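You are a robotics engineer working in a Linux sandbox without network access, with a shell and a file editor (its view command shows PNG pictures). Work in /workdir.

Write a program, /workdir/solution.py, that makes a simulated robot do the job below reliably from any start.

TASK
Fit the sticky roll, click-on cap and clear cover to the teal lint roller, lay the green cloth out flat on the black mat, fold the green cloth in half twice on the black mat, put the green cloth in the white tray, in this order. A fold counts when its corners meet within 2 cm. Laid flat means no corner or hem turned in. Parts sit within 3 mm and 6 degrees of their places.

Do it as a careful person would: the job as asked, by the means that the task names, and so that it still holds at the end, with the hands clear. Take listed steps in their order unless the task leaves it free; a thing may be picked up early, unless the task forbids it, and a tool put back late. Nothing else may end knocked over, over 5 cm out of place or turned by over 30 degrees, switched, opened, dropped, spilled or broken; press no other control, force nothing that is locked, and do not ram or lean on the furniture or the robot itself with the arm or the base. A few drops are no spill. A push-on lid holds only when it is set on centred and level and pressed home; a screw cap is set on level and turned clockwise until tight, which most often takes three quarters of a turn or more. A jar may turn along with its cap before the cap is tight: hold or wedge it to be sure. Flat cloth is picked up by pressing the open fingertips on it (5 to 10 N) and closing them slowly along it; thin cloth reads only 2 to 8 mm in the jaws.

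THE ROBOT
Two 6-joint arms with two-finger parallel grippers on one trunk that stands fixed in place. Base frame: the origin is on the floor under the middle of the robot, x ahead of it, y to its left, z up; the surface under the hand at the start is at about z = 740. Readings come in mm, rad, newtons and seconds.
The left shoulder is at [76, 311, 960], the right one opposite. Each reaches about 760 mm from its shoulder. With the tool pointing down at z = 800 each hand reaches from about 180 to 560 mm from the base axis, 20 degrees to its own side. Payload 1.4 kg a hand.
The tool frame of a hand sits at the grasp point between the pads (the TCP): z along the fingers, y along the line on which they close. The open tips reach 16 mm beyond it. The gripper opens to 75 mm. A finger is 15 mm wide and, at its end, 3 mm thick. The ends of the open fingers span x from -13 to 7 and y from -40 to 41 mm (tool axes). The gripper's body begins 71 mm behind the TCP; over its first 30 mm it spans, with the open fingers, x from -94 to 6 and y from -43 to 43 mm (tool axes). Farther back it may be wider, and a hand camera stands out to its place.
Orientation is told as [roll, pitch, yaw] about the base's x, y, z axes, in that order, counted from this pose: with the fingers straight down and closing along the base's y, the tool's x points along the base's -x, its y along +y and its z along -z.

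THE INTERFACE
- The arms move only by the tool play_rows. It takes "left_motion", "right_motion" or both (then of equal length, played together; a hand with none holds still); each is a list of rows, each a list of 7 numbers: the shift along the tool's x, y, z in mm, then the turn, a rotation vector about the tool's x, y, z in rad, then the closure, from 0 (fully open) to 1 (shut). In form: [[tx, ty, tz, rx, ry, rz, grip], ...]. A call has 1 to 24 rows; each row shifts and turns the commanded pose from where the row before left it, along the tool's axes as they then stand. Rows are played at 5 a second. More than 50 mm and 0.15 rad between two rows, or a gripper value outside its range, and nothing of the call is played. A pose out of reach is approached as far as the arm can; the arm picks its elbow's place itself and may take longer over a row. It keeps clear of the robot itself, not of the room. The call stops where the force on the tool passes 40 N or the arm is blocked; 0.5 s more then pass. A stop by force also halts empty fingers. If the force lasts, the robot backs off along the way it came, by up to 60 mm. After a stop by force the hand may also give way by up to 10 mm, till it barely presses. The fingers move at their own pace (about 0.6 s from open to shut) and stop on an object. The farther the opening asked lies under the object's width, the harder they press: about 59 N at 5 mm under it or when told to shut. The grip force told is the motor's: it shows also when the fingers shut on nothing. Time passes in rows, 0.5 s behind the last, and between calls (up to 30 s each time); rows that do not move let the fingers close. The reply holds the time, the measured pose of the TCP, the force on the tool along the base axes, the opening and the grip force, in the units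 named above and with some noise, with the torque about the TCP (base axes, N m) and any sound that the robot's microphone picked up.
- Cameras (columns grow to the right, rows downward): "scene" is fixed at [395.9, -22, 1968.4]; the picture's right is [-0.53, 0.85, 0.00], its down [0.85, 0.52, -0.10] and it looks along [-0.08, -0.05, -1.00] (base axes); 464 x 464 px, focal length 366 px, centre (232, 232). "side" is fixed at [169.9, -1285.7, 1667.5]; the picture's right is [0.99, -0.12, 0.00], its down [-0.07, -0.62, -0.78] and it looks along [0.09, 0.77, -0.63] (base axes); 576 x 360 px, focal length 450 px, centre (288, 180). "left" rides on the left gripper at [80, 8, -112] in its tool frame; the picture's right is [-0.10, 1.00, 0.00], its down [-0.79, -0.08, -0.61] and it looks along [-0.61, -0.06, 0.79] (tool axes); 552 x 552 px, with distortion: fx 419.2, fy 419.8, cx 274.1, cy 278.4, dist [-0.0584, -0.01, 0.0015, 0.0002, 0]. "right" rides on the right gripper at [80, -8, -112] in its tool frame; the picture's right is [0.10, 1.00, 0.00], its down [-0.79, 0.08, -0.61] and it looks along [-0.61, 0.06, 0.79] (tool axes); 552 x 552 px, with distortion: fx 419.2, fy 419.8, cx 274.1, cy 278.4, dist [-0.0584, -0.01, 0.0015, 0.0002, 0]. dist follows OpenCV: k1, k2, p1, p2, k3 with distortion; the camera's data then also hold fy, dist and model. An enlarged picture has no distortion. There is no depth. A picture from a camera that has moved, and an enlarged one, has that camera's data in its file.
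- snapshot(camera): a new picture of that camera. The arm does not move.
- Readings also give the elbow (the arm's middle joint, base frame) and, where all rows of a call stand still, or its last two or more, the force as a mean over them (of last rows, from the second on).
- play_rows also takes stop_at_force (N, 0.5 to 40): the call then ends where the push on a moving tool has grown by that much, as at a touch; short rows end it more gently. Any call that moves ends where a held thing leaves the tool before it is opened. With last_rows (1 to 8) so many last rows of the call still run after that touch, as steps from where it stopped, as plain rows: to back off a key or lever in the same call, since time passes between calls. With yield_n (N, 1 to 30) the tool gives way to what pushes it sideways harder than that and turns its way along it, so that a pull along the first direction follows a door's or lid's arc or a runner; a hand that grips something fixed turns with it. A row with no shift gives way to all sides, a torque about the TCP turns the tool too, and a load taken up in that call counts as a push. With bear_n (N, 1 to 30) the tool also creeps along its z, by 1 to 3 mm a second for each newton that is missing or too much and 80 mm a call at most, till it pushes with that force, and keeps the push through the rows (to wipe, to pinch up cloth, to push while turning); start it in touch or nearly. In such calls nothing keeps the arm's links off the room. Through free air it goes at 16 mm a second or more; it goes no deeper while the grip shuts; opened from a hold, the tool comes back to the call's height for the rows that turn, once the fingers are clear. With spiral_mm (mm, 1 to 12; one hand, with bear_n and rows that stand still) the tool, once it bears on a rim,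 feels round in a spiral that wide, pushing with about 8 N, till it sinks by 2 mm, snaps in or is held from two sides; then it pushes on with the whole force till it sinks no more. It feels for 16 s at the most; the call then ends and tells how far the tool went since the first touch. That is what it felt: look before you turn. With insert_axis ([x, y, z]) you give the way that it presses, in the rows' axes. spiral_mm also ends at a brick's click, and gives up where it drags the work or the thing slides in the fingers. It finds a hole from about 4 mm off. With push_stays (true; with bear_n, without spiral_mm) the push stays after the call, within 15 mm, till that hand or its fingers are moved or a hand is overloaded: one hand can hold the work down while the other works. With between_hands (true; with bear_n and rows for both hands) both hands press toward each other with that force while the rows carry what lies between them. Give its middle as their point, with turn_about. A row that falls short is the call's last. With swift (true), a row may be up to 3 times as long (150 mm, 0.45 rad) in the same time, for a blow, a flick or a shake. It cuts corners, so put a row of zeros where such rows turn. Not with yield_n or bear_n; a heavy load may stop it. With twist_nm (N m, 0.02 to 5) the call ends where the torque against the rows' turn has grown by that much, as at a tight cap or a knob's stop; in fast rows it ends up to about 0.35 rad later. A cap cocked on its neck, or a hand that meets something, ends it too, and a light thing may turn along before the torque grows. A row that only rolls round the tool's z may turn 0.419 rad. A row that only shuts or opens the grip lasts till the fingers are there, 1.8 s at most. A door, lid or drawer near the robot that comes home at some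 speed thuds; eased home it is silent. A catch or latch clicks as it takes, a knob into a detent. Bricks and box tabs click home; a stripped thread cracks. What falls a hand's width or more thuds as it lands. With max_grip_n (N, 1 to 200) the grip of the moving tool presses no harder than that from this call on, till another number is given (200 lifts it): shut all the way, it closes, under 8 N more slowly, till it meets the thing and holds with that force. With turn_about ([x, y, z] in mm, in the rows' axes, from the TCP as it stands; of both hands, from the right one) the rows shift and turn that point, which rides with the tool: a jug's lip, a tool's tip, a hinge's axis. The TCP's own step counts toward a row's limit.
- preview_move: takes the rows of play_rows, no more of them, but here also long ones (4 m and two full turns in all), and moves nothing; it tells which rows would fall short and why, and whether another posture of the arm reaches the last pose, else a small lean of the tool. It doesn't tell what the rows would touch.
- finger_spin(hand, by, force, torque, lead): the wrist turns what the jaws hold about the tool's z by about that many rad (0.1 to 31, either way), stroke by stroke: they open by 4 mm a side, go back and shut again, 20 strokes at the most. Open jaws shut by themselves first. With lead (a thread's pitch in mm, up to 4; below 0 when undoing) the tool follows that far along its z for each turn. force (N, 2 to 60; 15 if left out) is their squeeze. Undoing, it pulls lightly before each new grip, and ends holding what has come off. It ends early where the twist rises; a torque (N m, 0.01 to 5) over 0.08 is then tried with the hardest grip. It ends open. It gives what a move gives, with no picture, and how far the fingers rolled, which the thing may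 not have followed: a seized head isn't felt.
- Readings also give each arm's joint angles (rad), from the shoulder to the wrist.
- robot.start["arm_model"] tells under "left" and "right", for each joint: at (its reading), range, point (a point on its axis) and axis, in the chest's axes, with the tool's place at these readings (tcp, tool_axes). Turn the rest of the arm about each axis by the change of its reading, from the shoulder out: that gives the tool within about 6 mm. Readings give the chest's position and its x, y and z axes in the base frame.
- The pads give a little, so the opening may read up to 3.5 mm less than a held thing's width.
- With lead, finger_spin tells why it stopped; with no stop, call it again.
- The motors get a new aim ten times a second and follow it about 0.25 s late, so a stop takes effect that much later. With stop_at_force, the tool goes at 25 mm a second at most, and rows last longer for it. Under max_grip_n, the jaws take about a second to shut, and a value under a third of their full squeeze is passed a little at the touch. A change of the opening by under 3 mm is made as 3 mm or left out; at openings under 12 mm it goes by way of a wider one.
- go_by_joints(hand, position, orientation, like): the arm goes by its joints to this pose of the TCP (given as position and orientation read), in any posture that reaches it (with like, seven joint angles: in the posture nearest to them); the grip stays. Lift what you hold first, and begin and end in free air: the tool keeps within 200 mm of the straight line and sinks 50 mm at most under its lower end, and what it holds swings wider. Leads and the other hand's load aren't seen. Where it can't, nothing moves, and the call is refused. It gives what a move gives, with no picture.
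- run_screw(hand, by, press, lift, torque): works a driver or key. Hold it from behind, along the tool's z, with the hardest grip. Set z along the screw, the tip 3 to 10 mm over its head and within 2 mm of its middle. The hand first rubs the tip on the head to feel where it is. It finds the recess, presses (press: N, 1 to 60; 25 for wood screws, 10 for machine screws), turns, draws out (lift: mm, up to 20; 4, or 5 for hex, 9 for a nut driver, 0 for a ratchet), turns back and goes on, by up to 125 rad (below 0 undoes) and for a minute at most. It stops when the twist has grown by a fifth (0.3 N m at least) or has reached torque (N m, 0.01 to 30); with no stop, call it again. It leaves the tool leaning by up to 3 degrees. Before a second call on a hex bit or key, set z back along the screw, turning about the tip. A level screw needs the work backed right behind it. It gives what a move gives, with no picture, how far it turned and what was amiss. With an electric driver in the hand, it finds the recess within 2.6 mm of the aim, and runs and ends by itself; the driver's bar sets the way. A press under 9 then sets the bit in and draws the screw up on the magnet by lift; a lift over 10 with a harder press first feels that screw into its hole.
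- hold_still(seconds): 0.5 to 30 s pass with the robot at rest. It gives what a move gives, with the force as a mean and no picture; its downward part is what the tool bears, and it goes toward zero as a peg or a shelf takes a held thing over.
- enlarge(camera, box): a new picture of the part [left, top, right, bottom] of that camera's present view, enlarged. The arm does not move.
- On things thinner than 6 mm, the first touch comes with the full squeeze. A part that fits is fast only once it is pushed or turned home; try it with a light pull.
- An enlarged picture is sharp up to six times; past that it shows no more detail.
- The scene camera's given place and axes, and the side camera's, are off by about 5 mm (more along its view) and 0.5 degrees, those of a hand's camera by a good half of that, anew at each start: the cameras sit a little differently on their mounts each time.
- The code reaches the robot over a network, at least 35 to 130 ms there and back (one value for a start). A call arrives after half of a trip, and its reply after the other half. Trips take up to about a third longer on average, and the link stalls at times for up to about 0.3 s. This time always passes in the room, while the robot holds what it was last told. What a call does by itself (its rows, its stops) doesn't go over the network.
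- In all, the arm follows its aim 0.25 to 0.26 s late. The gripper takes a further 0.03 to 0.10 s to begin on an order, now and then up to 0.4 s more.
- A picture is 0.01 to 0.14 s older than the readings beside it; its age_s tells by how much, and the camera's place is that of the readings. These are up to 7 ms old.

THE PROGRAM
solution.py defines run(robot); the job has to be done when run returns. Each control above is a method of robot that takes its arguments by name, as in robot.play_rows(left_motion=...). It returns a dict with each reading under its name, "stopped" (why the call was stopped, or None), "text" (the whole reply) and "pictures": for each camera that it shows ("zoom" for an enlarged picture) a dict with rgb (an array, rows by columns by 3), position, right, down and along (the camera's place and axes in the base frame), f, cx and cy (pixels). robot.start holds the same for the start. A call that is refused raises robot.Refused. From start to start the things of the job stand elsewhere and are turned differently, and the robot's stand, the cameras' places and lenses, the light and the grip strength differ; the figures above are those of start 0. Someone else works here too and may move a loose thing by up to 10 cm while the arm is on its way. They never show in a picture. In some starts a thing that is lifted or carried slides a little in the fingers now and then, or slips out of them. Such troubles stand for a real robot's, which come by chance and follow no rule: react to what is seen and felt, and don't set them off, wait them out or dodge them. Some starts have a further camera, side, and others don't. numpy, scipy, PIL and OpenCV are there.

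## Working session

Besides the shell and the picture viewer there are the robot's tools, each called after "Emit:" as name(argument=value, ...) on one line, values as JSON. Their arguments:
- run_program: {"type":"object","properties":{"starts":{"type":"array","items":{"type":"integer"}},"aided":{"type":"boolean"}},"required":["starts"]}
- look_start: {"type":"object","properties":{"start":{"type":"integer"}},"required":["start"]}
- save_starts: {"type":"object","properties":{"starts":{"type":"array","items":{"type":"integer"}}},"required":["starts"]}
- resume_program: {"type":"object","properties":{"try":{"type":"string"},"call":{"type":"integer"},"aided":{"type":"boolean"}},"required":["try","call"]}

Start 0 reads:
time: 0.0
left_position: [257.8, 468.5, 997.7]
left_orientation: [0.012, 0.005, 0.002]
left_force: [0.8, 1.0, 0.0]
left_moment: [0.01, 0.0, 0.0]
left_gripper_width: 74.9
left_grip_force: 0.2
left_joint angles: [-0.602, 0.086, 0.0, 1.667, 1.388, 1.583, -0.599]
left_elbow: [94.9, 323.9, 1223.0]
right_position: [256.4, -92.4, 1021.0]
right_orientation: [0.01, -0.003, 0.005]
right_force: [-1.0, -1.2, -0.6]
right_moment: [0.0, -0.01, 0.01]
right_gripper_width: 74.9
right_grip_force: 0.1
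right_joint angles: [0.71, 0.18, 0.0, 1.466, 1.487, 1.564, 0.705]
right_elbow: [110.8, -255.9, 1220.0]
chest position: [0.1, -0.2, 960.1]
chest axes: [[1.0, -0.0004, 0.0], [0.0004, 1.0, 0.0], [0.0, 0.0, 1.0]]
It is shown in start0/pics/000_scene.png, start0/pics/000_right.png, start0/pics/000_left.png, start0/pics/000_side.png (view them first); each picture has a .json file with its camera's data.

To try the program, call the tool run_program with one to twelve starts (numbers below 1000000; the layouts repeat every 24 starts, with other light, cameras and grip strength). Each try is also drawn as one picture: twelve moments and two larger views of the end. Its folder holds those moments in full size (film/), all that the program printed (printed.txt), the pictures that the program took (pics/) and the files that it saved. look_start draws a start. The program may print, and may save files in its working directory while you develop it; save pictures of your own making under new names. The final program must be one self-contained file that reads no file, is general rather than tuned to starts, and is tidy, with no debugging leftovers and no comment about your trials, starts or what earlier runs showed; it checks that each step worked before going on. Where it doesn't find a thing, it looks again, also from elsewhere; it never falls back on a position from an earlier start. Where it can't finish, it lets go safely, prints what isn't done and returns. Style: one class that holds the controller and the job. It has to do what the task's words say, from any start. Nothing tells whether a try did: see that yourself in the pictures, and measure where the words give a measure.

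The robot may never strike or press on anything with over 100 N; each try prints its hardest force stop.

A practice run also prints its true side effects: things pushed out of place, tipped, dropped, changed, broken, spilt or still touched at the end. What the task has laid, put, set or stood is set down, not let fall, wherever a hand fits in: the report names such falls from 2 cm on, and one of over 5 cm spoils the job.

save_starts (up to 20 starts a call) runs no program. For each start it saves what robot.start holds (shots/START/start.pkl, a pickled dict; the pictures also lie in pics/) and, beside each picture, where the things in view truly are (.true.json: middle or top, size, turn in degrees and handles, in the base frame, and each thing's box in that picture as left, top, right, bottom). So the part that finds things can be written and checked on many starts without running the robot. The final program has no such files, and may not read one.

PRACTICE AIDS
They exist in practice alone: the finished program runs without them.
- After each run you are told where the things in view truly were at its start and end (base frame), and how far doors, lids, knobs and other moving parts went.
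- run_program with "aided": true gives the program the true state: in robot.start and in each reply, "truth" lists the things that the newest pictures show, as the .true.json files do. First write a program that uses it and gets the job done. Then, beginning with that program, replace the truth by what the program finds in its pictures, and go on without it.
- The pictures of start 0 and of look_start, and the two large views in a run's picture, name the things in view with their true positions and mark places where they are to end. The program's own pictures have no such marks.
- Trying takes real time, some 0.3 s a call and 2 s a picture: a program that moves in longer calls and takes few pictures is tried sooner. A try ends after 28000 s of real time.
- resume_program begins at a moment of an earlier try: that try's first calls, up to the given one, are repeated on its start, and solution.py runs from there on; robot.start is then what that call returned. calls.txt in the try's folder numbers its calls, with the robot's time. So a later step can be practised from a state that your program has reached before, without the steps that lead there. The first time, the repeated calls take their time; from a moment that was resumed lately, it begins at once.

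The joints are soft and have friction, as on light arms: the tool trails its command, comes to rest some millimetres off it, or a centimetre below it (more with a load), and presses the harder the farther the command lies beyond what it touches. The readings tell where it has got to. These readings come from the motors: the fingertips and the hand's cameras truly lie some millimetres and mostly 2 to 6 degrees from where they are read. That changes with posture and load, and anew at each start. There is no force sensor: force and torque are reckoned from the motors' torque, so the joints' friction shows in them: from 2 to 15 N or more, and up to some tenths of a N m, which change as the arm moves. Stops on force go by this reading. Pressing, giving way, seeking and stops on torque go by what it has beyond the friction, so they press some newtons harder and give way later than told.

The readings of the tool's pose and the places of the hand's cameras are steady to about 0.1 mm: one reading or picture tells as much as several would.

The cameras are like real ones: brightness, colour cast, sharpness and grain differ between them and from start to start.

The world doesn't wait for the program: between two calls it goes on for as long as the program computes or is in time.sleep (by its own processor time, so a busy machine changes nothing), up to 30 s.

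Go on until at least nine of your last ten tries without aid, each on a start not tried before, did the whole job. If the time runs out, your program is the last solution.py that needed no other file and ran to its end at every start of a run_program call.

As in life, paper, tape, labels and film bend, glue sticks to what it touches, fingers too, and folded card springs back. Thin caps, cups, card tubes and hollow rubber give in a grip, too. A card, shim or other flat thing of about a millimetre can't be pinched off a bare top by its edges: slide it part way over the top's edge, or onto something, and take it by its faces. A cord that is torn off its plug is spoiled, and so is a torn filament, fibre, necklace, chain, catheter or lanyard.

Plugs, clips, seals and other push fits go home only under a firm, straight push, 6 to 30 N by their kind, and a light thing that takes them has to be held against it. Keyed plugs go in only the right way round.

```bash
cd /workdir; ls -laR . | head -60; cat start0/pics/*.json; nproc; free -g; python3 -c "import numpy, scipy, cv2, PIL; print(numpy.__version__, scipy.__version__, cv2.__version__, PIL.__version__)"
```

```text
.:
total 16
drwxr-xr-x  4 agent agent 4096 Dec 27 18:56 .
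drwxr-xr-x 22 root  root  4096 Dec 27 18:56 ..
drwxr-xr-x  2 agent agent 4096 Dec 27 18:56 pics
drwxr-xr-x  3 agent agent 4096 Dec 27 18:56 start0

./pics:
total 8
drwxr-xr-x 2 agent agent 4096 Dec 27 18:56 .
drwxr-xr-x 4 agent agent 4096 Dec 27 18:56 ..

./start0:
total 12
drwxr-xr-x 3 agent agent 4096 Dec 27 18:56 .
drwxr-xr-x 4 agent agent 4096 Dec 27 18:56 ..
drwxr-xr-x 2 agent agent 4096 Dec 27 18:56 pics

./start0/pics:
total 1408
drwxr-xr-x 2 agent agent   4096 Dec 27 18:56 .
drwxr-xr-x 3 agent agent   4096 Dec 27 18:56 ..
-rw-r--r-- 1 agent agent    273 Jan  1  1970 000_left.json
-rw-r--r-- 1 agent agent 417059 Jan  1  1970 000_left.png
-rw-r--r-- 1 agent agent    273 Jan  1  1970 000_right.json
-rw-r--r-- 1 agent agent 398645 Jan  1  1970 000_right.png
-rw-r--r-- 1 agent agent    195 Jan  1  1970 000_scene.json
-rw-r--r-- 1 agent agent 291059 Jan  1  1970 000_scene.png
-rw-r--r-- 1 agent agent    198 Jan  1  1970 000_side.json
-rw-r--r-- 1 agent agent 299295 Jan  1  1970 000_side.png
{"position": [178.6, 474.9, 1110.7], "right": [0.0949, 0.9954, 0.0115], "down": [0.7904, -0.0823, 0.607], "along": [0.6051, -0.0485, -0.7946], "f": 419.2, "cx": 274.1, "cy": 278.4, "fy": 419.8, "dist": [-0.0584, -0.01, 0.0015, 0.0002, 0], "model": "radial", "age_s": 0.044}{"position": [176.1, -101.6, 1131.8], "right": [-0.1027, 0.9946, 0.011], "down": [0.7844, 0.0742, 0.6157], "along": [0.6117, 0.0719, -0.7879], "f": 419.2, "cx": 274.1, "cy": 278.4, "fy": 419.8, "dist": [-0.0584, -0.01, 0.0015, 0.0002, 0], "model": "radial", "age_s": 0.044}{"position": [395.9, -22.0, 1968.4], "right": [-0.5253, 0.8509, 0.0], "down": [0.847, 0.5228, -0.0964], "along": [-0.0821, -0.0507, -0.9953], "f": 366.4, "cx": 232.0, "cy": 232.0, "age_s": 0.039}{"position": [169.9, -1285.7, 1667.5], "right": [0.9933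, -0.1154, 0.0], "down": [-0.0726, -0.6247, -0.7774], "along": [0.0897, 0.7723, -0.6289], "f": 449.6, "cx": 288.0, "cy": 180.0, "age_s": 0.041}2
               total        used        free      shared  buff/cache   available
Mem:               3           0           3           0           0           3
Swap:              0           0           0
2.3.5 1.16.1 4.12.0 12.3.0
```

View /workdir/start0/pics/000_scene.png

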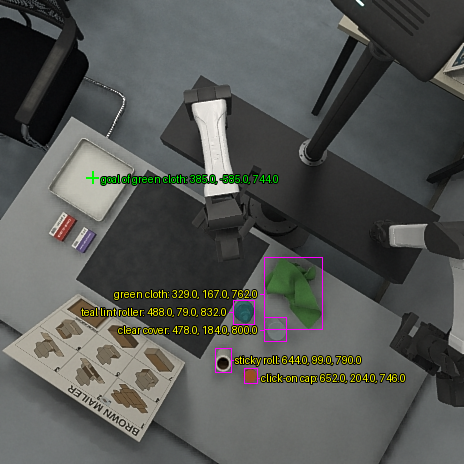

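View /workdir/start0/pics/000_right.png

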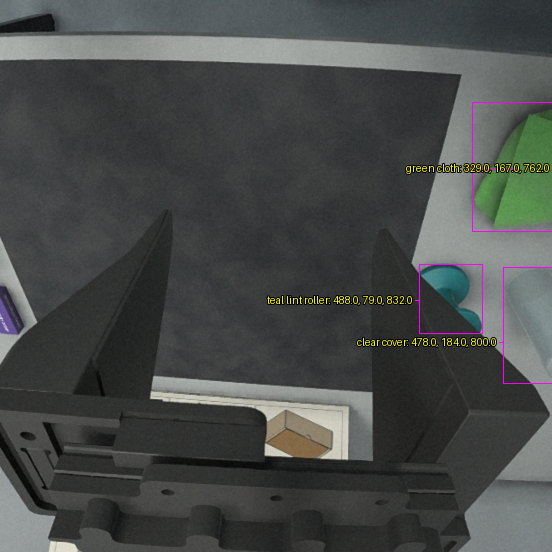

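View /workdir/start0/pics/000_left.png

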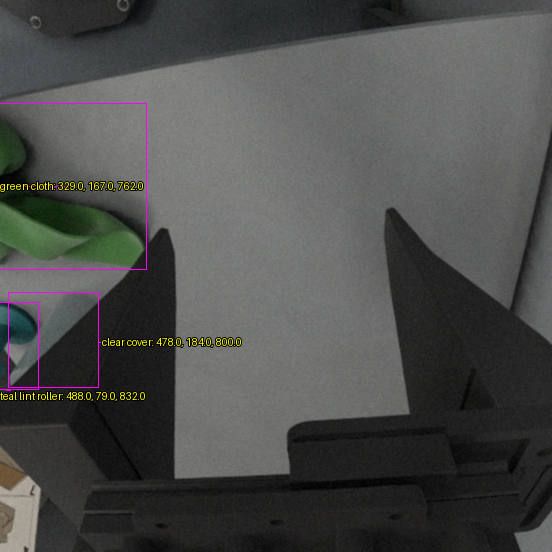

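View /workdir/start0/pics/000_side.png

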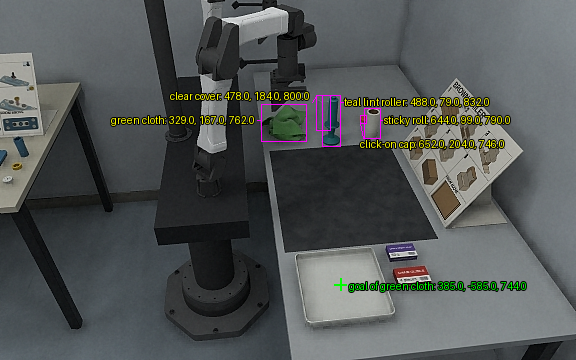

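Emit:
save_starts(starts=[0,1,2,3,4,5,6,7,8,9,10,11,12,13,14,15,16,17,18,19])

```text
shots/0: start.pkl, pics/000_scene.true.json, pics/000_right.true.json, pics/000_left.true.json, pics/000_side.true.json
shots/1: start.pkl, pics/000_scene.true.json, pics/000_right.true.json, pics/000_left.true.json, pics/000_side.true.json
shots/2: start.pkl, pics/000_scene.true.json, pics/000_right.true.json, pics/000_left.true.json, pics/000_side.true.json
shots/3: start.pkl, pics/000_scene.true.json, pics/000_right.true.json, pics/000_left.true.json, pics/000_side.true.json
shots/4: start.pkl, pics/000_scene.true.json, pics/000_right.true.json, pics/000_left.true.json, pics/000_side.true.json
shots/5: start.pkl, pics/000_scene.true.json, pics/000_right.true.json, pics/000_left.true.json, pics/000_side.true.json
shots/6: start.pkl, pics/000_scene.true.json, pics/000_right.true.json, pics/000_left.true.json, pics/000_side.true.json
shots/7: start.pkl, pics/000_scene.true.json, pics/000_right.true.json, pics/000_left.true.json, pics/000_side.true.json
shots/8: start.pkl, pics/000_scene.true.json, pics/000_right.true.json, pics/000_left.true.json, pics/000_side.true.json
shots/9: start.pkl, pics/000_scene.true.json, pics/000_right.true.json, pics/000_left.true.json, pics/000_side.true.json
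shots/10: start.pkl, pics/000_scene.true.json, pics/000_right.true.json, pics/000_left.true.json, pics/000_side.true.json
shots/11: start.pkl, pics/000_scene.true.json, pics/000_right.true.json, pics/000_left.true.json, pics/000_side.true.json
shots/12: start.pkl, pics/000_scene.true.json, pics/000_right.true.json, pics/000_left.true.json, pics/000_side.true.json
shots/13: start.pkl, pics/000_scene.true.json, pics/000_right.true.json, pics/000_left.true.json, pics/000_side.true.json
shots/14: start.pkl, pics/000_scene.true.json, pics/000_right.true.json, pics/000_left.true.json, pics/000_side.true.json
shots/15: start.pkl, pics/000_scene.true.json, pics/000_right.true.json, pics/000_left.true.json, pics/000_side.true.json
shots/16: start.pkl, pics/000_scene.true.json, pics/000_right.true.json, pics/000_left.true.json, pics/000_side.true.json
shots/17: start.pkl, pics/000_scene.true.json, pics/000_right.true.json, pics/000_left.true.json, pics/000_side.true.json
shots/18: start.pkl, pics/000_scene.true.json, pics/000_right.true.json, pics/000_left.true.json, pics/000_side.true.json
shots/19: start.pkl, pics/000_scene.true.json, pics/000_right.true.json, pics/000_left.true.json, pics/000_side.true.json
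```

Emit:
save_starts(starts=[20,21,22,23])

```text
shots/20: start.pkl, pics/000_scene.true.json, pics/000_right.true.json, pics/000_left.true.json, pics/000_side.true.json
shots/21: start.pkl, pics/000_scene.true.json, pics/000_right.true.json, pics/000_left.true.json, pics/000_side.true.json
shots/22: start.pkl, pics/000_scene.true.json, pics/000_right.true.json, pics/000_left.true.json, pics/000_side.true.json
shots/23: start.pkl, pics/000_scene.true.json, pics/000_right.true.json, pics/000_left.true.json, pics/000_side.true.json
```

```bash
cd /workdir; ls shots/0 shots/0/pics; cat shots/0/pics/000_scene.true.json; echo; python3 -c "
import pickle
d=pickle.load(open('shots/0/start.pkl','rb'))
for k,v in d.items():
    if k=='pictures':
        for c,p in v.items(): print(c,{a:(b.shape if hasattr(b,'shape') and b.size>10 else b) for a,b in p.items()})
    else: print(k,repr(v))
"
```

```text
shots/0:
pics
start.pkl

shots/0/pics:
000_left.json
000_left.png
000_left.true.json
000_right.json
000_right.png
000_right.true.json
000_scene.json
000_scene.png
000_scene.true.json
000_side.json
000_side.png
000_side.true.json
{"time_s": 0.0, "things": [{"name": "teal lint roller", "centre": [488.0, 79.0, 832.0], "size": [68.0, 68.0, 184.0], "yaw": -100.0, "tilt": 0, "foot_top_z": [740.0, 923.0], "box": [233, 300, 254, 324]}, {"name": "sticky roll", "centre": [644.0, 99.0, 790.0], "size": [48.0, 48.0, 100.0], "yaw": -118.0, "tilt": 0, "foot_top_z": [740.0, 840.0], "box": [215, 348, 231, 372]}, {"name": "clear cover", "centre": [478.0, 184.0, 800.0], "size": [55.0, 55.0, 120.0], "yaw": -87.0, "tilt": 0, "foot_top_z": [740.0, 860.0], "box": [264, 317, 286, 341]}, {"name": "click-on cap", "centre": [652.0, 204.0, 746.0], "size": [42.0, 42.0, 13.0], "yaw": 73.0, "tilt": 0, "foot_top_z":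 [740.0, 753.0], "box": [244, 368, 257, 383]}, {"name": "green cloth", "centre": [329.0, 167.0, 762.0], "corners": [[371.0, 83.0, 750.0], [427.0, 289.0, 746.0], [360.0, 291.0, 775.0], [275.0, 91.0, 776.0]], "top_z": 803.0, "own_corners": [[237.0, 199.0, 747.0], [329.0, 122.0, 741.0], [275.0, 91.0, 776.0], [427.0, 289.0, 746.0]], "lies_open": 0.23, "box": [264, 257, 322, 329]}, {"name": "black mat", "top": [475.0, -205.0, 740.0], "size": [490.0, 440.0], "yaw": -90.0}, {"name": "cloth tray", "top": [385.0, -585.0, 744.0], "size": [209.0, 209.0], "yaw": -90.0}]}
stopped None
text 'time: 0.0\nleft_position: [257.8, 468.5, 997.7]\nleft_orientation: [0.012, 0.005, 0.002]\nleft_force: [0.8, 1.0, 0.0]\nleft_moment: [0.01, 0.0, 0.0]\nleft_gripper_width: 74.9\nleft_grip_force: 0.2\nleft_joint angles: [-0.602, 0.086, 0.0, 1.667, 1.388, 1.583, -0.599]\nleft_elbow: [94.9, 323.9, 1223.0]\nright_position: [256.4, -92.4, 1021.0]\nright_orientation: [0.01, -0.003, 0.005]\nright_force: [-1.0, -1.2, -0.6]\nright_moment: [0.0, -0.01, 0.01]\nright_gripper_width: 74.9\nright_grip_force: 0.1\nright_joint angles: [0.71, 0.18, 0.0, 1.466, 1.487, 1.564, 0.705]\nright_elbow: [110.8, -255.9, 1220.0]\nchest position: [0.1, -0.2, 960.1]\nchest axes: [[1.0, -0.0004, 0.0], [0.0004, 1.0, 0.0], [0.0, 0.0, 1.0]]'
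time 0.0
left_position [257.8, 468.5, 997.7]
left_orientation [0.012, 0.005, 0.002]
left_force [0.8, 1.0, 0.0]
left_moment [0.01, 0.0, 0.0]
left_gripper_width 74.9
left_grip_force 0.2
left_joint angles [-0.602, 0.086, 0.0, 1.667, 1.388, 1.583, -0.599]
left_elbow [94.9, 323.9, 1223.0]
right_position [256.4, -92.4, 1021.0]
right_orientation [0.01, -0.003, 0.005]
right_force [-1.0, -1.2, -0.6]
right_moment [0.0, -0.01, 0.01]
right_gripper_width 74.9
right_grip_force 0.1
right_joint angles [0.71, 0.18, 0.0, 1.466, 1.487, 1.564, 0.705]
right_elbow [110.8, -255.9, 1220.0]
chest position [0.1, -0.2, 960.1]
chest axes [[1.0, -0.0004, 0.0], [0.0004, 1.0, 0.0], [0.0, 0.0, 1.0]]
scene {'position': array([ 395.9,  -22. , 1968.4]), 'right': array([-0.5253,  0.8509,  0.    ]), 'down': array([ 0.847 ,  0.5228, -0.0964]), 'along': array([-0.0821, -0.0507, -0.9953]), 'f': 366.4, 'cx': 232.0, 'cy': 232.0, 'age_s': 0.039, 'rgb': (464, 464, 3)}
right {'position': array([ 176.1, -101.6, 1131.8]), 'right': array([-0.1027,  0.9946,  0.011 ]), 'down': array([0.7844, 0.0742, 0.6157]), 'along': array([ 0.6117,  0.0719, -0.7879]), 'f': 419.2, 'cx': 274.1, 'cy': 278.4, 'fy': 419.8, 'dist': array([-0.0584, -0.01  ,  0.0015,  0.0002,  0.    ]), 'model': 'radial', 'age_s': 0.044, 'rgb': (552, 552, 3)}
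left {'position': array([ 178.6,  474.9, 1110.7]), 'right': array([0.0949, 0.9954, 0.0115]), 'down': array([ 0.7904, -0.0823,  0.607 ]), 'along': array([ 0.6051, -0.0485, -0.7946]), 'f': 419.2, 'cx': 274.1, 'cy': 278.4, 'fy': 419.8, 'dist': array([-0.0584, -0.01  ,  0.0015,  0.0002,  0.    ]), 'model': 'radial', 'age_s': 0.044, 'rgb': (552, 552, 3)}
side {'position': array([  169.9, -1285.7,  1667.5]), 'right': array([ 0.9933, -0.1154,  0.    ]), 'down': array([-0.0726, -0.6247, -0.7774]), 'along': array([ 0.0897,  0.7723, -0.6289]), 'f': 449.6, 'cx': 288.0, 'cy': 180.0, 'age_s': 0.041, 'rgb': (360, 576, 3)}
arm_model {'left': {'at': [-0.60214, 0.08535, 0.0, 1.66731, 1.38736, 1.58371, -0.59917], 'range': [[-2.58309, 3.01942], [-1.53589, 2.05949], [0.0, 0.0], [0.03491, 3.05433], [-1.53589, 1.53589], [0.03491, 3.10669], [-2.05949, 2.05949]], 'point': [[60.0, 300.0, -40.9], [76.5, 311.3, 0.0], [76.5, 311.3, 0.0], [95.0, 324.0, 263.0], [302.6, 466.7, 277.7], [335.2, 489.1, 203.8], [302.4, 467.1, 168.4]], 'axis': [[0.0, 0.0, -1.0], [-0.5663, 0.8242, 0.0], [0.0, 0.0, 0.0], [-0.5663, 0.8242, 0.0], [-0.5663, 0.8242, 0.0], [0.8242, 0.5663, 0.0014], [0.0061, -0.0114, 0.9999]], 'slides': [False, False, False, False, False, False, False], 'tcp': [257.6, 468.5, 37.7], 'tool_axes': [[-1.0, -0.0029, 0.0061], [-0.0028, 0.9999, 0.0114], [-0.0061, 0.0114, -0.9999]]}, 'right': {'at': [0.71017, 0.17942, 0.0, 1.46677, 1.4865, 1.56451, 0.70494], 'range': [[-2.58309, 3.01942], [-1.53589, 2.05949], [0.0, 0.0], [0.03491, 3.05433], [-1.53589, 1.53589], [0.03491, 3.10669], [-2.05949, 2.05949]], 'point': [[60.0, -300.0, -40.9], [75.1, -286.9, 0.0], [75.1, -286.9, 0.0], [110.9, -256.2, 259.8], [299.5, -94.0, 301.2], [330.0, -67.8, 227.5], [300.1, -93.2, 191.9]], 'axis': [[0.0, 0.0, 1.0], [-0.652, 0.7582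, 0.0], [0.0, 0.0, 0.0], [-0.652, 0.7582, 0.0], [-0.652, 0.7582, 0.0], [-0.7582, -0.652, -0.0089], [0.0026, 0.0107, -0.9999]], 'slides': [False, False, False, False, False, False, False], 'tcp': [256.5, -92.1, 60.8], 'tool_axes': [[-1.0, -0.0053, -0.0027], [-0.0053, 0.9999, 0.0106], [0.0026, 0.0107, -0.9999]]}}
```

```bash
cd /workdir; mkdir -p dev; cat > dev/mont.py <<'E'
import pickle, numpy as np, cv2
ims=[]
for s in range(24):
    d=pickle.load(open(f'shots/{s}/start.pkl','rb'))
    im=d['pictures']['scene']['rgb'].copy()
    cv2.putText(im,str(s),(5,25),0,0.9,(255,255,0),2)
    print(s,im.shape,list(d['pictures']),d['pictures']['scene']['position'],d['pictures']['scene']['f'],d['left_position'],d['right_position'])
    ims.append(im)
for k in range(2):
    M=np.vstack([np.hstack(ims[k*12+r*4:k*12+r*4+4]) for r in range(3)])
    cv2.imwrite(f'dev/m{k}.png',M[...,::-1])
E
python3 dev/mont.py
```

```text
0 (464, 464, 3) ['scene', 'right', 'left', 'side'] [ 395.9  -22.  1968.4] 366.4 [257.8, 468.5, 997.7] [256.4, -92.4, 1021.0]
1 (464, 464, 3) ['scene', 'right', 'left', 'side'] [ 670.4   96.9 1874.9] 393.2 [293.2, 265.8, 998.3] [270.0, -35.6, 1000.1]
2 (464, 464, 3) ['scene', 'right', 'left', 'side'] [ 559.9  -90.7 1883.6] 361.5 [281.7, 177.1, 998.6] [268.3, -40.7, 999.8]
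3 (464, 464, 3) ['scene', 'right', 'left', 'side'] [ 468.3  -74.7 1895.4] 376.1 [261.2, 295.0, 998.2] [272.9, -13.9, 1000.0]
4 (464, 464, 3) ['scene', 'right', 'left', 'side'] [ 719.8  -74.2 1840.2] 409.7 [318.4, 234.5, 998.6] [257.2, -94.4, 999.2]
5 (464, 464, 3) ['scene', 'right', 'left', 'side'] [ 457.4 -164.1 1973.6] 328.7 [241.9, 480.8, 1029.7] [254.1, -101.3, 1028.5]
6 (464, 464, 3) ['scene', 'right', 'left', 'side'] [ 726.   192.3 1850.6] 459.4 [188.8, 523.1, 1022.4] [271.5, -18.9, 999.6]
7 (464, 464, 3) ['scene', 'right', 'left', 'side'] [ 410.  -431.2 1846.4] 414.9 [304.3, 252.1, 997.2] [267.1, -51.4, 998.6]
8 (464, 464, 3) ['scene', 'right', 'left', 'side'] [ 371.1 -188.8 1978.4] 353.6 [242.7, 486.9, 995.7] [266.1, -66.5, 999.4]
9 (464, 464, 3) ['scene', 'right', 'left', 'side'] [ 552.  -177.4 1882.1] 331.3 [301.5, 255.4, 998.3] [270.6, -26.1, 1000.0]
10 (464, 464, 3) ['scene', 'right', 'left', 'side'] [ 572.5 -432.5 1837. ] 335.7 [314.7, 232.3, 1021.1] [270.9, -28.2, 999.6]
11 (464, 464, 3) ['scene', 'right', 'left', 'side'] [ 211.5   40.3 1888.8] 292.7 [327.6, 218.6, 999.6] [271.3, -23.8, 1000.3]
12 (464, 464, 3) ['scene', 'right', 'left', 'side'] [ 476.3 -371.3 1846.4] 383.9 [291.5, 346.5, 998.2] [272.0, -8.7, 1000.4]
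13 (464, 464, 3) ['scene', 'right', 'left', 'side'] [ 417.  -259.4 1902.5] 418.2 [189.8, 524.2, 999.1] [273.4, 2.6, 999.7]
14 (464, 464, 3) ['scene', 'right', 'left', 'side'] [ 146.7 -350.5 1901.2] 353.7 [230.6, 495.2, 997.8] [261.9, -79.8, 999.5]
15 (464, 464, 3) ['scene', 'right', 'left', 'side'] [ 204.5 -382.  1855.8] 344.5 [313.0, 239.7, 998.9] [269.3, -34.8, 1000.3]
16 (464, 464, 3) ['scene', 'right', 'left', 'side'] [ 754.3  -38.7 1889.9] 341.7 [232.0, 495.8, 997.0] [261.9, -82.1, 999.1]
17 (464, 464, 3) ['scene', 'right', 'left', 'side'] [ 443.9 -347.1 1870.9] 382.3 [291.9, 261.8, 1027.3] [267.3, -48.3, 999.3]
18 (464, 464, 3) ['scene', 'right', 'left', 'side'] [ 521.7 -462.4 2207.4] 585.5 [278.7, 278.6, 998.5] [272.8, -7.6, 1000.1]
19 (464, 464, 3) ['scene', 'right', 'left', 'side'] [ 172.7  -56.8 1926.2] 326.6 [163.0, 536.3, 1020.9] [280.2, 16.7, 997.9]
20 (464, 464, 3) ['scene', 'right', 'left', 'side'] [ 713.8 -240.  1834.9] 366.7 [284.7, 172.6, 999.0] [263.5, -67.7, 1000.1]
21 (464, 464, 3) ['scene', 'right', 'left', 'side'] [ 603.3 -324.9 1866.1] 402.5 [289.7, 163.7, 998.4] [260.3, -84.8, 997.8]
22 (464, 464, 3) ['scene', 'right', 'left', 'side'] [ 287.3 -385.2 1825. ] 368.6 [262.3, 293.9, 997.2] [273.3, -12.4, 998.8]
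23 (464, 464, 3) ['scene', 'right', 'left', 'side'] [ 562.7 -298.9 1935.8] 372.6 [235.6, 488.6, 1031.7] [267.7, -48.0, 999.6]
```

View /workdir/dev/m0.png

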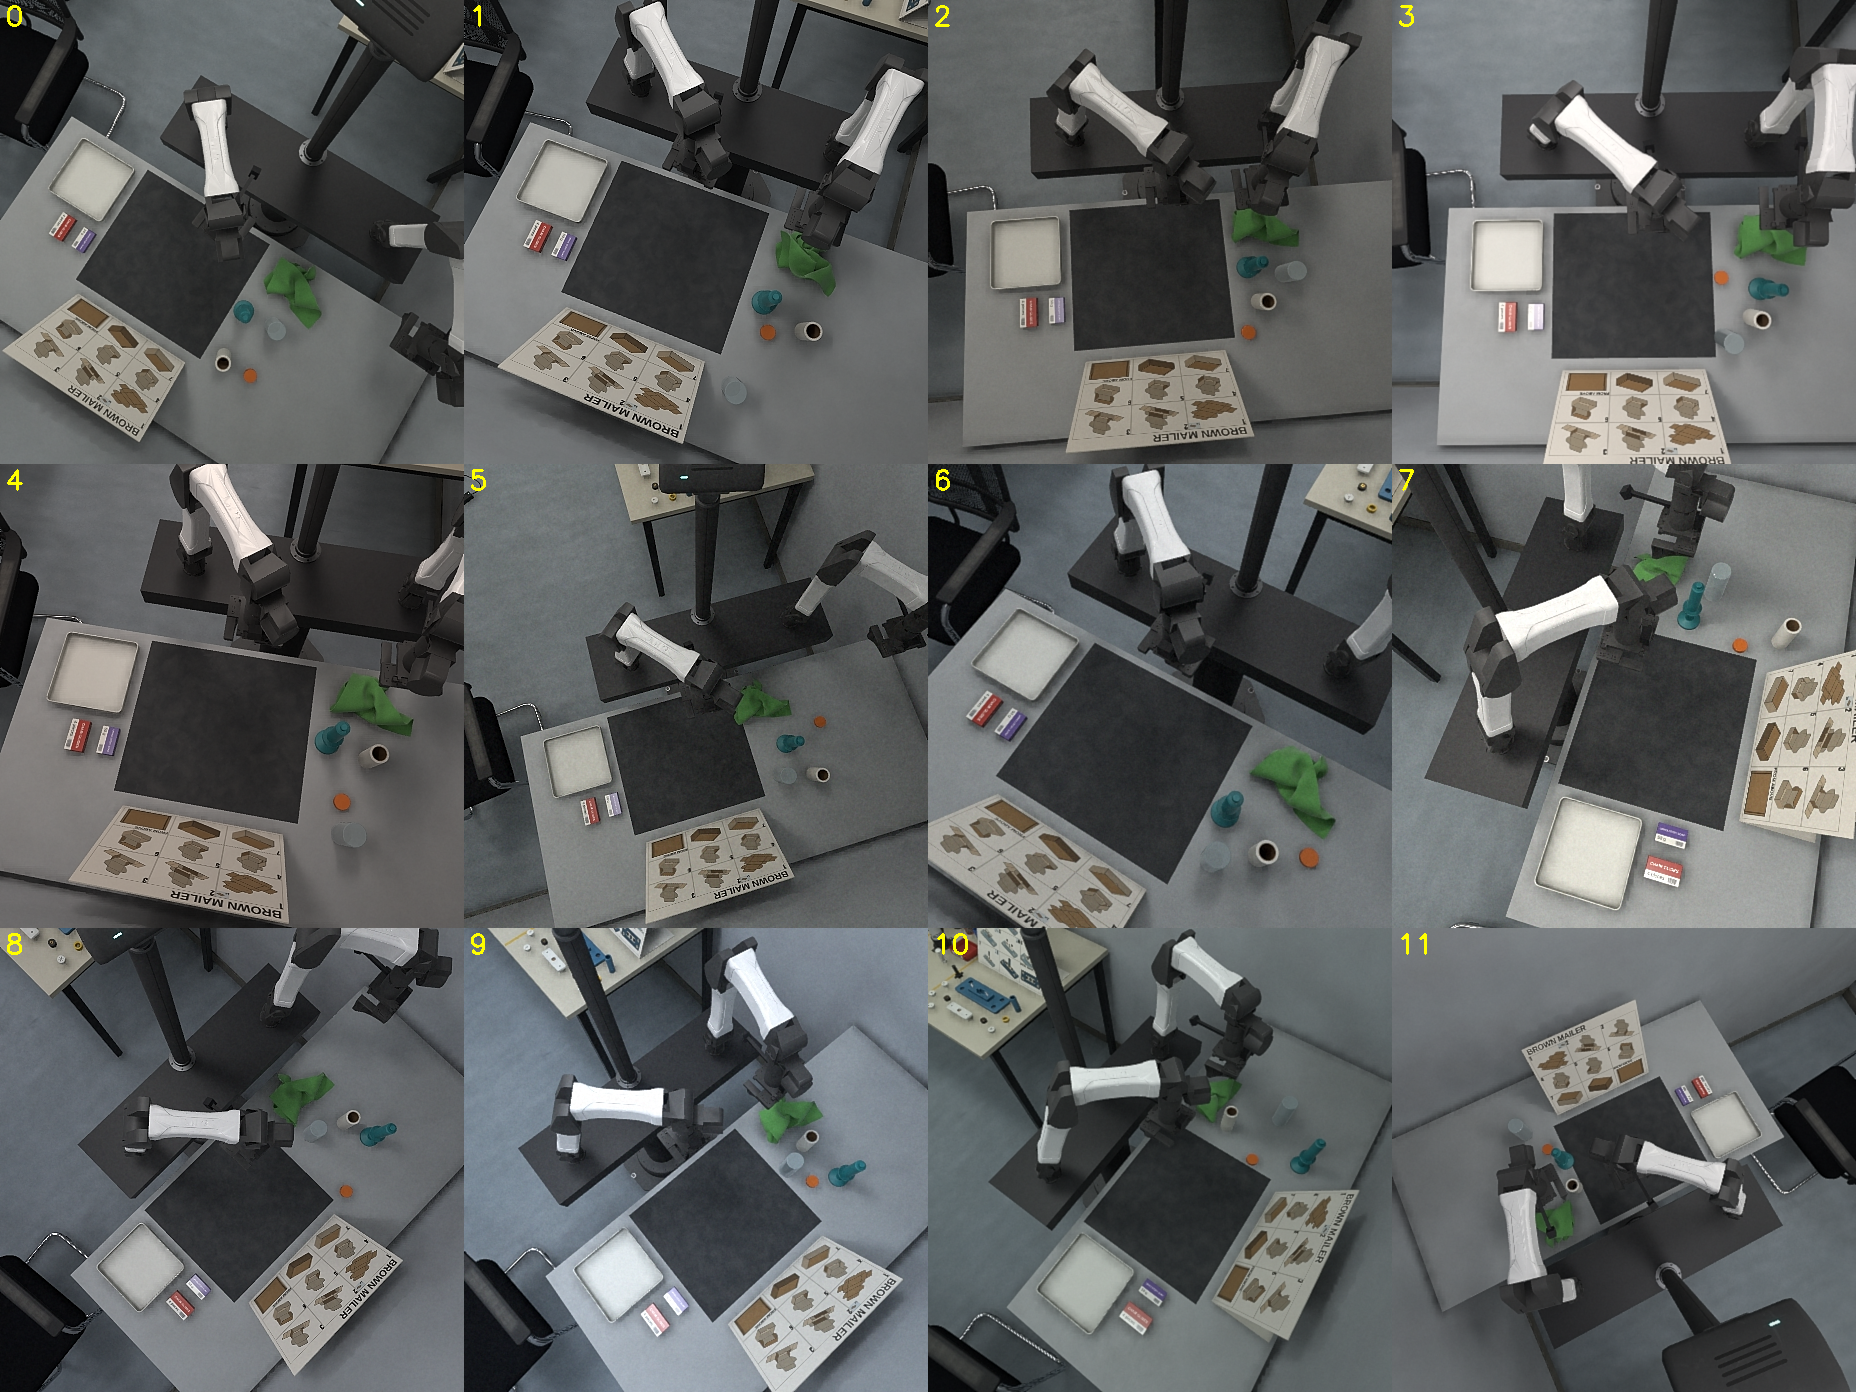

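View /workdir/dev/m1.png

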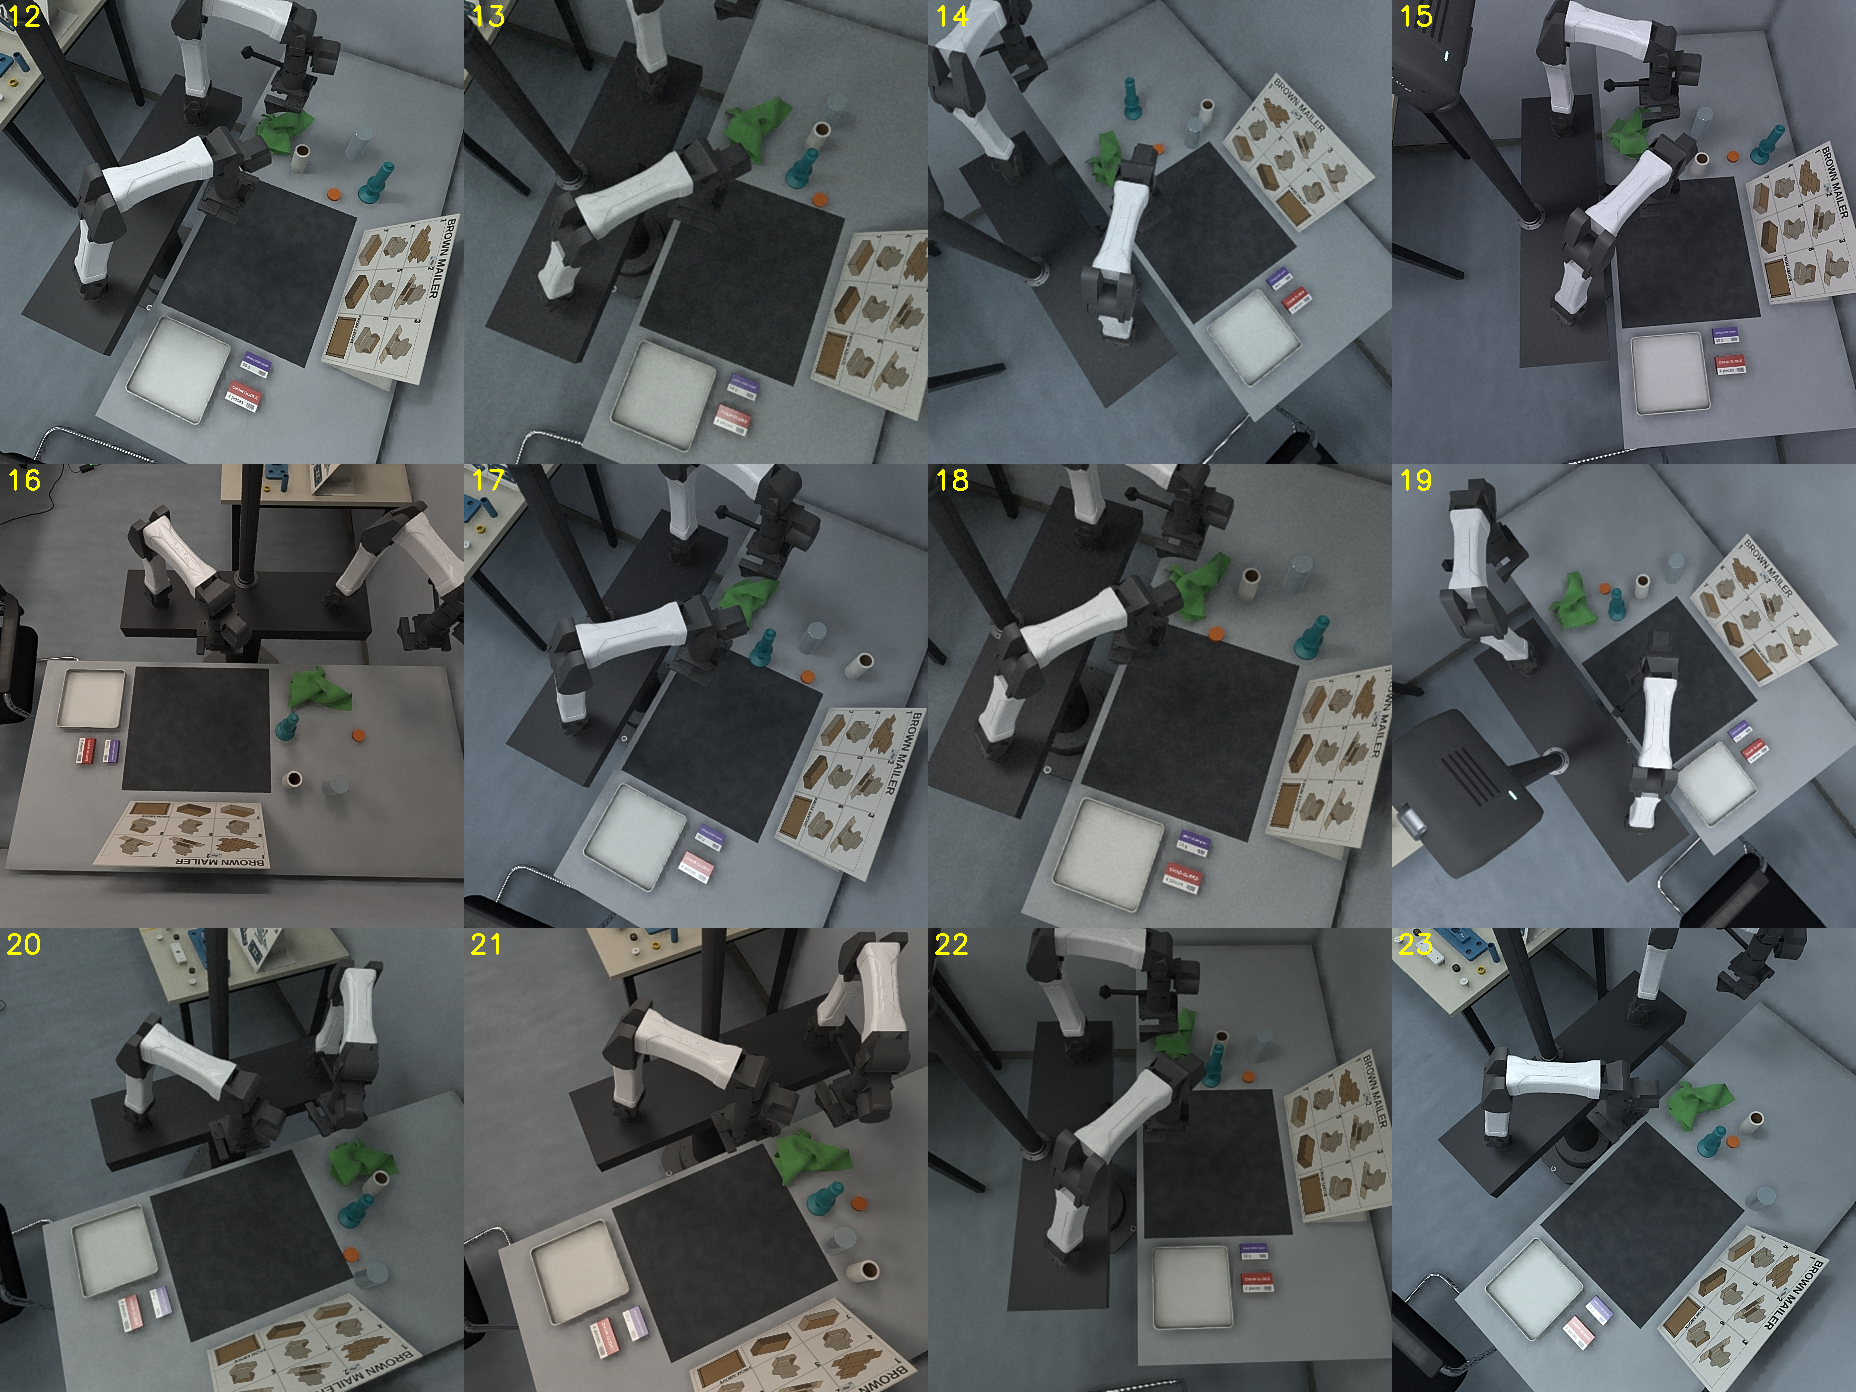

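```bash
cd /workdir; cat > dev/tr.py <<'E'
import json,glob
for s in range(24):
    T={}
    for f in glob.glob(f'shots/{s}/pics/*.true.json'):
        for t in json.load(open(f))['things']: T[t['name']]=t
    o=[]
    for n in ['teal lint roller','sticky roll','clear cover','click-on cap']:
        t=T.get(n)
        o.append(f"{n.split()[-1]} {[int(x) for x in t['centre']]} {[int(x) for x in t['size']]}{' TILT' if t['tilt'] else ''}" if t else 'none')
    t=T['green cloth']; o.append(f"cl {[int(x) for x in t['centre']]} {t['lies_open']} {t['top_z']}")
    for n in ['black mat','cloth tray']:
        t=T[n]; o.append(f"{n.split()[-1]} {[int(x) for x in t['top']]} {[int(x) for x in t['size']]} {t['yaw']}")
    print(s,' | '.join(o), [k for k in T if k not in ['teal lint roller','sticky roll','clear cover','click-on cap','green cloth','black mat','cloth tray']])
E
python3 dev/tr.py
```

```text
0 roller [488, 79, 832] [68, 68, 184] | roll [644, 99, 790] [48, 48, 100] | cover [478, 184, 800] [55, 55, 120] | cap [652, 204, 746] [42, 42, 13] | cl [329, 167, 762] 0.23 803.0 | mat [475, -205, 740] [490, 440] -90.0 | tray [385, -585, 744] [209, 209] -90.0 []
1 roller [517, 256, 832] [68, 68, 184] | roll [554, 386, 790] [48, 48, 100] | cover [763, 245, 800] [55, 55, 120] | cap [592, 293, 746] [42, 42, 13] | cl [345, 325, 762] 0.23 809.0 | mat [475, -55, 740] [490, 440] -90.0 | tray [385, -435, 744] [209, 209] -90.0 []
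2 roller [486, 203, 832] [68, 68, 184] | roll [593, 225, 790] [48, 48, 100] | cover [513, 314, 800] [55, 55, 120] | cap [681, 181, 746] [42, 42, 13] | cl [346, 246, 764] 0.22 804.0 | mat [475, -105, 740] [490, 440] -90.0 | tray [385, -485, 744] [209, 209] -90.0 []
3 roller [495, 330, 832] [68, 68, 184] | roll [578, 299, 790] [48, 48, 100] | cover [637, 213, 800] [55, 55, 120] | cap [460, 214, 746] [42, 42, 13] | cl [336, 345, 762] 0.23 797.0 | mat [475, -55, 740] [490, 440] -90.0 | tray [385, -435, 744] [209, 209] -90.0 []
4 roller [469, 142, 832] [68, 68, 184] | roll [498, 253, 790] [48, 48, 100] | cover [700, 204, 800] [55, 55, 120] | cap [621, 195, 746] [42, 42, 13] | cl [335, 234, 764] 0.22 800.0 | mat [475, -155, 740] [490, 440] -90.0 | tray [385, -535, 744] [209, 209] -90.0 []
5 roller [486, 171, 832] [68, 68, 184] | roll [618, 232, 790] [48, 48, 100] | cover [587, 115, 800] [55, 55, 120] | cap [444, 322, 746] [42, 42, 13] | cl [308, 102, 764] 0.23 802.0 | mat [425, -205, 740] [490, 440] -90.0 | tray [335, -585, 744] [209, 209] -90.0 []
6 roller [489, 229, 832] [68, 68, 184] | roll [536, 339, 790] [48, 48, 100] | cover [597, 251, 800] [55, 55, 120] | cap [481, 440, 746] [42, 42, 13] | cl [332, 335, 763] 0.22 803.0 | mat [475, -55, 740] [490, 440] -90.0 | tray [385, -435, 744] [209, 209] -90.0 []
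7 roller [426, 212, 832] [68, 68, 184] | roll [699, 214, 790] [48, 48, 100] | cover [478, 319, 800] [55, 55, 120] | cap [589, 167, 746] [42, 42, 13] | cl [298, 323, 763] 0.22 799.0 | mat [425, -105, 740] [490, 440] -90.0 | tray [335, -485, 744] [209, 209] -90.0 []
8 roller [581, 288, 832] [68, 68, 184] | roll [482, 260, 790] [48, 48, 100] | cover [427, 149, 800] [55, 55, 120] | cap [653, 90, 746] [42, 42, 13] | cl [293, 196, 762] 0.24 802.0 | mat [425, -205, 740] [490, 440] -90.0 | tray [335, -585, 744] [209, 209] -90.0 []
9 roller [675, 341, 832] [68, 68, 184] | roll [513, 330, 790] [48, 48, 100] | cover [537, 225, 800] [55, 55, 120] | cap [626, 260, 746] [42, 42, 13] | cl [387, 342, 763] 0.24 802.0 | mat [525, -55, 740] [490, 440] -90.0 | tray [435, -435, 744] [209, 209] -90.0 []
10 roller [704, 245, 832] [68, 68, 184] | roll [409, 236, 790] [48, 48, 100] | cover [560, 373, 800] [55, 55, 120] | cap [554, 166, 746] [42, 42, 13] | cl [298, 296, 764] 0.23 804.0 | mat [425, -105, 740] [490, 440] -90.0 | tray [335, -485, 744] [209, 209] -90.0 []
11 roller [491, 156, 832] [68, 68, 184] | roll [377, 161, 790] [48, 48, 100] | cover [666, 253, 800] [55, 55, 120] | cap [565, 199, 746] [42, 42, 13] | cl [289, 289, 765] 0.22 802.0 | mat [425, -105, 740] [490, 440] -90.0 | tray [335, -485, 744] [209, 209] -90.0 []
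12 roller [654, 332, 832] [68, 68, 184] | roll [409, 334, 790] [48, 48, 100] | cover [563, 461, 800] [55, 55, 120] | cap [551, 284, 746] [42, 42, 13] | cl [301, 424, 766] 0.22 819.0 | mat [425, -5, 740] [490, 440] -90.0 | tray [335, -385, 744] [209, 209] -90.0 []
13 roller [526, 257, 832] [68, 68, 184] | roll [539, 374, 790] [48, 48, 100] | cover [552, 459, 800] [55, 55, 120] | cap [608, 214, 746] [42, 42, 13] | cl [349, 347, 762] 0.24 802.0 | mat [475, -55, 740] [490, 440] -90.0 | tray [385, -435, 744] [209, 209] -90.0 []
14 roller [535, 350, 832] [68, 68, 184] | roll [730, 166, 790] [48, 48, 100] | cover [640, 122, 800] [55, 55, 120] | cap [521, 167, 746] [42, 42, 13] | cl [342, 206, 764] 0.22 815.0 | mat [475, -155, 740] [490, 440] -90.0 | tray [385, -535, 744] [209, 209] -90.0 []
15 roller [750, 211, 832] [68, 68, 184] | roll [511, 165, 790] [48, 48, 100] | cover [542, 324, 800] [55, 55, 120] | cap [652, 214, 746] [42, 42, 13] | cl [291, 315, 763] 0.25 812.0 | mat [425, -105, 740] [490, 440] -90.0 | tray [335, -485, 744] [209, 209] -90.0 []
16 roller [488, 141, 832] [68, 68, 184] | roll [657, 150, 790] [48, 48, 100] | cover [671, 281, 800] [55, 55, 120] | cap [501, 391, 746] [42, 42, 13] | cl [338, 241, 763] 0.23 797.0 | mat [475, -155, 740] [490, 440] -90.0 | tray [385, -535, 744] [209, 209] -90.0 []
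17 roller [419, 158, 832] [68, 68, 184] | roll [698, 248, 790] [48, 48, 100] | cover [536, 262, 800] [55, 55, 120] | cap [578, 165, 746] [42, 42, 13] | cl [290, 306, 763] 0.24 805.0 | mat [425, -105, 740] [490, 440] -90.0 | tray [335, -485, 744] [209, 209] -90.0 []
18 roller [698, 244, 832] [68, 68, 184] | roll [497, 349, 790] [48, 48, 100] | cover [614, 419, 800] [55, 55, 120] | cap [455, 201, 746] [42, 42, 13] | cl [347, 305, 762] 0.22 809.0 | mat [475, -55, 740] [490, 440] -90.0 | tray [385, -435, 744] [209, 209] -90.0 []
19 roller [426, 319, 832] [68, 68, 184] | roll [544, 327, 790] [48, 48, 100] | cover [674, 311, 800] [55, 55, 120] | cap [441, 419, 746] [42, 42, 13] | cl [301, 420, 765] 0.21 804.0 | mat [425, -5, 740] [490, 440] -90.0 | tray [335, -385, 744] [209, 209] -90.0 []
20 roller [533, 208, 832] [68, 68, 184] | roll [474, 313, 790] [48, 48, 100] | cover [706, 162, 800] [55, 55, 120] | cap [635, 159, 746] [42, 42, 13] | cl [372, 304, 764] 0.22 812.0 | mat [475, -105, 740] [490, 440] -90.0 | tray [385, -485, 744] [209, 209] -90.0 []
21 roller [490, 96, 832] [68, 68, 184] | roll [697, 91, 790] [48, 48, 100] | cover [603, 72, 800] [55, 55, 120] | cap [537, 201, 746] [42, 42, 13] | cl [345, 120, 763] 0.23 799.0 | mat [475, -205, 740] [490, 440] -90.0 | tray [385, -585, 744] [209, 209] -90.0 []
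22 roller [489, 281, 832] [68, 68, 184] | roll [518, 379, 790] [48, 48, 100] | cover [652, 369, 800] [55, 55, 120] | cap [617, 283, 746] [42, 42, 13] | cl [367, 436, 763] 0.22 801.0 | mat [475, -5, 740] [490, 440] -90.0 | tray [385, -385, 744] [209, 209] -90.0 []
23 roller [520, 164, 832] [68, 68, 184] | roll [571, 309, 790] [48, 48, 100] | cover [745, 131, 800] [55, 55, 120] | cap [568, 239, 746] [42, 42, 13] | cl [377, 240, 762] 0.23 799.0 | mat [525, -155, 740] [490, 440] -90.0 | tray [435, -535, 744] [209, 209] -90.0 []
```

```bash
cd /workdir; cat > solution.py <<'E'
import numpy as np, json
def run(robot):
    print(robot.start.keys())
    print(robot.start.get('truth'))
    r=robot.enlarge(camera='side',box=[300,80,400,160]); print(r['text']); print({k:v for k,v in r['pictures']['zoom'].items() if k!='rgb'}, r['pictures']['zoom']['rgb'].shape)
    r=robot.enlarge(camera='scene',box=[205,290,305,390]); print(r['text']); print({k:v for k,v in r['pictures']['zoom'].items() if k!='rgb'}, r['pictures']['zoom']['rgb'].shape)
    r=robot.enlarge(camera='scene',box=[250,245,340,335])
    r=robot.enlarge(camera='scene',box=[60,150,280,370])
    r=robot.enlarge(camera='left',box=[0,0,552,552]); print({k:v for k,v in r['pictures']['zoom'].items() if k!='rgb'}, r['pictures']['zoom']['rgb'].shape)
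    r=robot.play_rows(left_motion=[[-10,-20,0,0,0,0,0]]*14)
    print(r['text'], list(r['pictures']), r.keys())
    print(r.get('truth'))
    r=robot.snapshot(camera='left'); print(r['text'])
    r=robot.preview_move(left_motion=[[-300,0,0,0,0,0,0],[-200,0,0,0,0,0,0]]); print(r)
    r=robot.hold_still(seconds=1); print(r)
    print(dir(robot))
E
```

```text
(no output)
```

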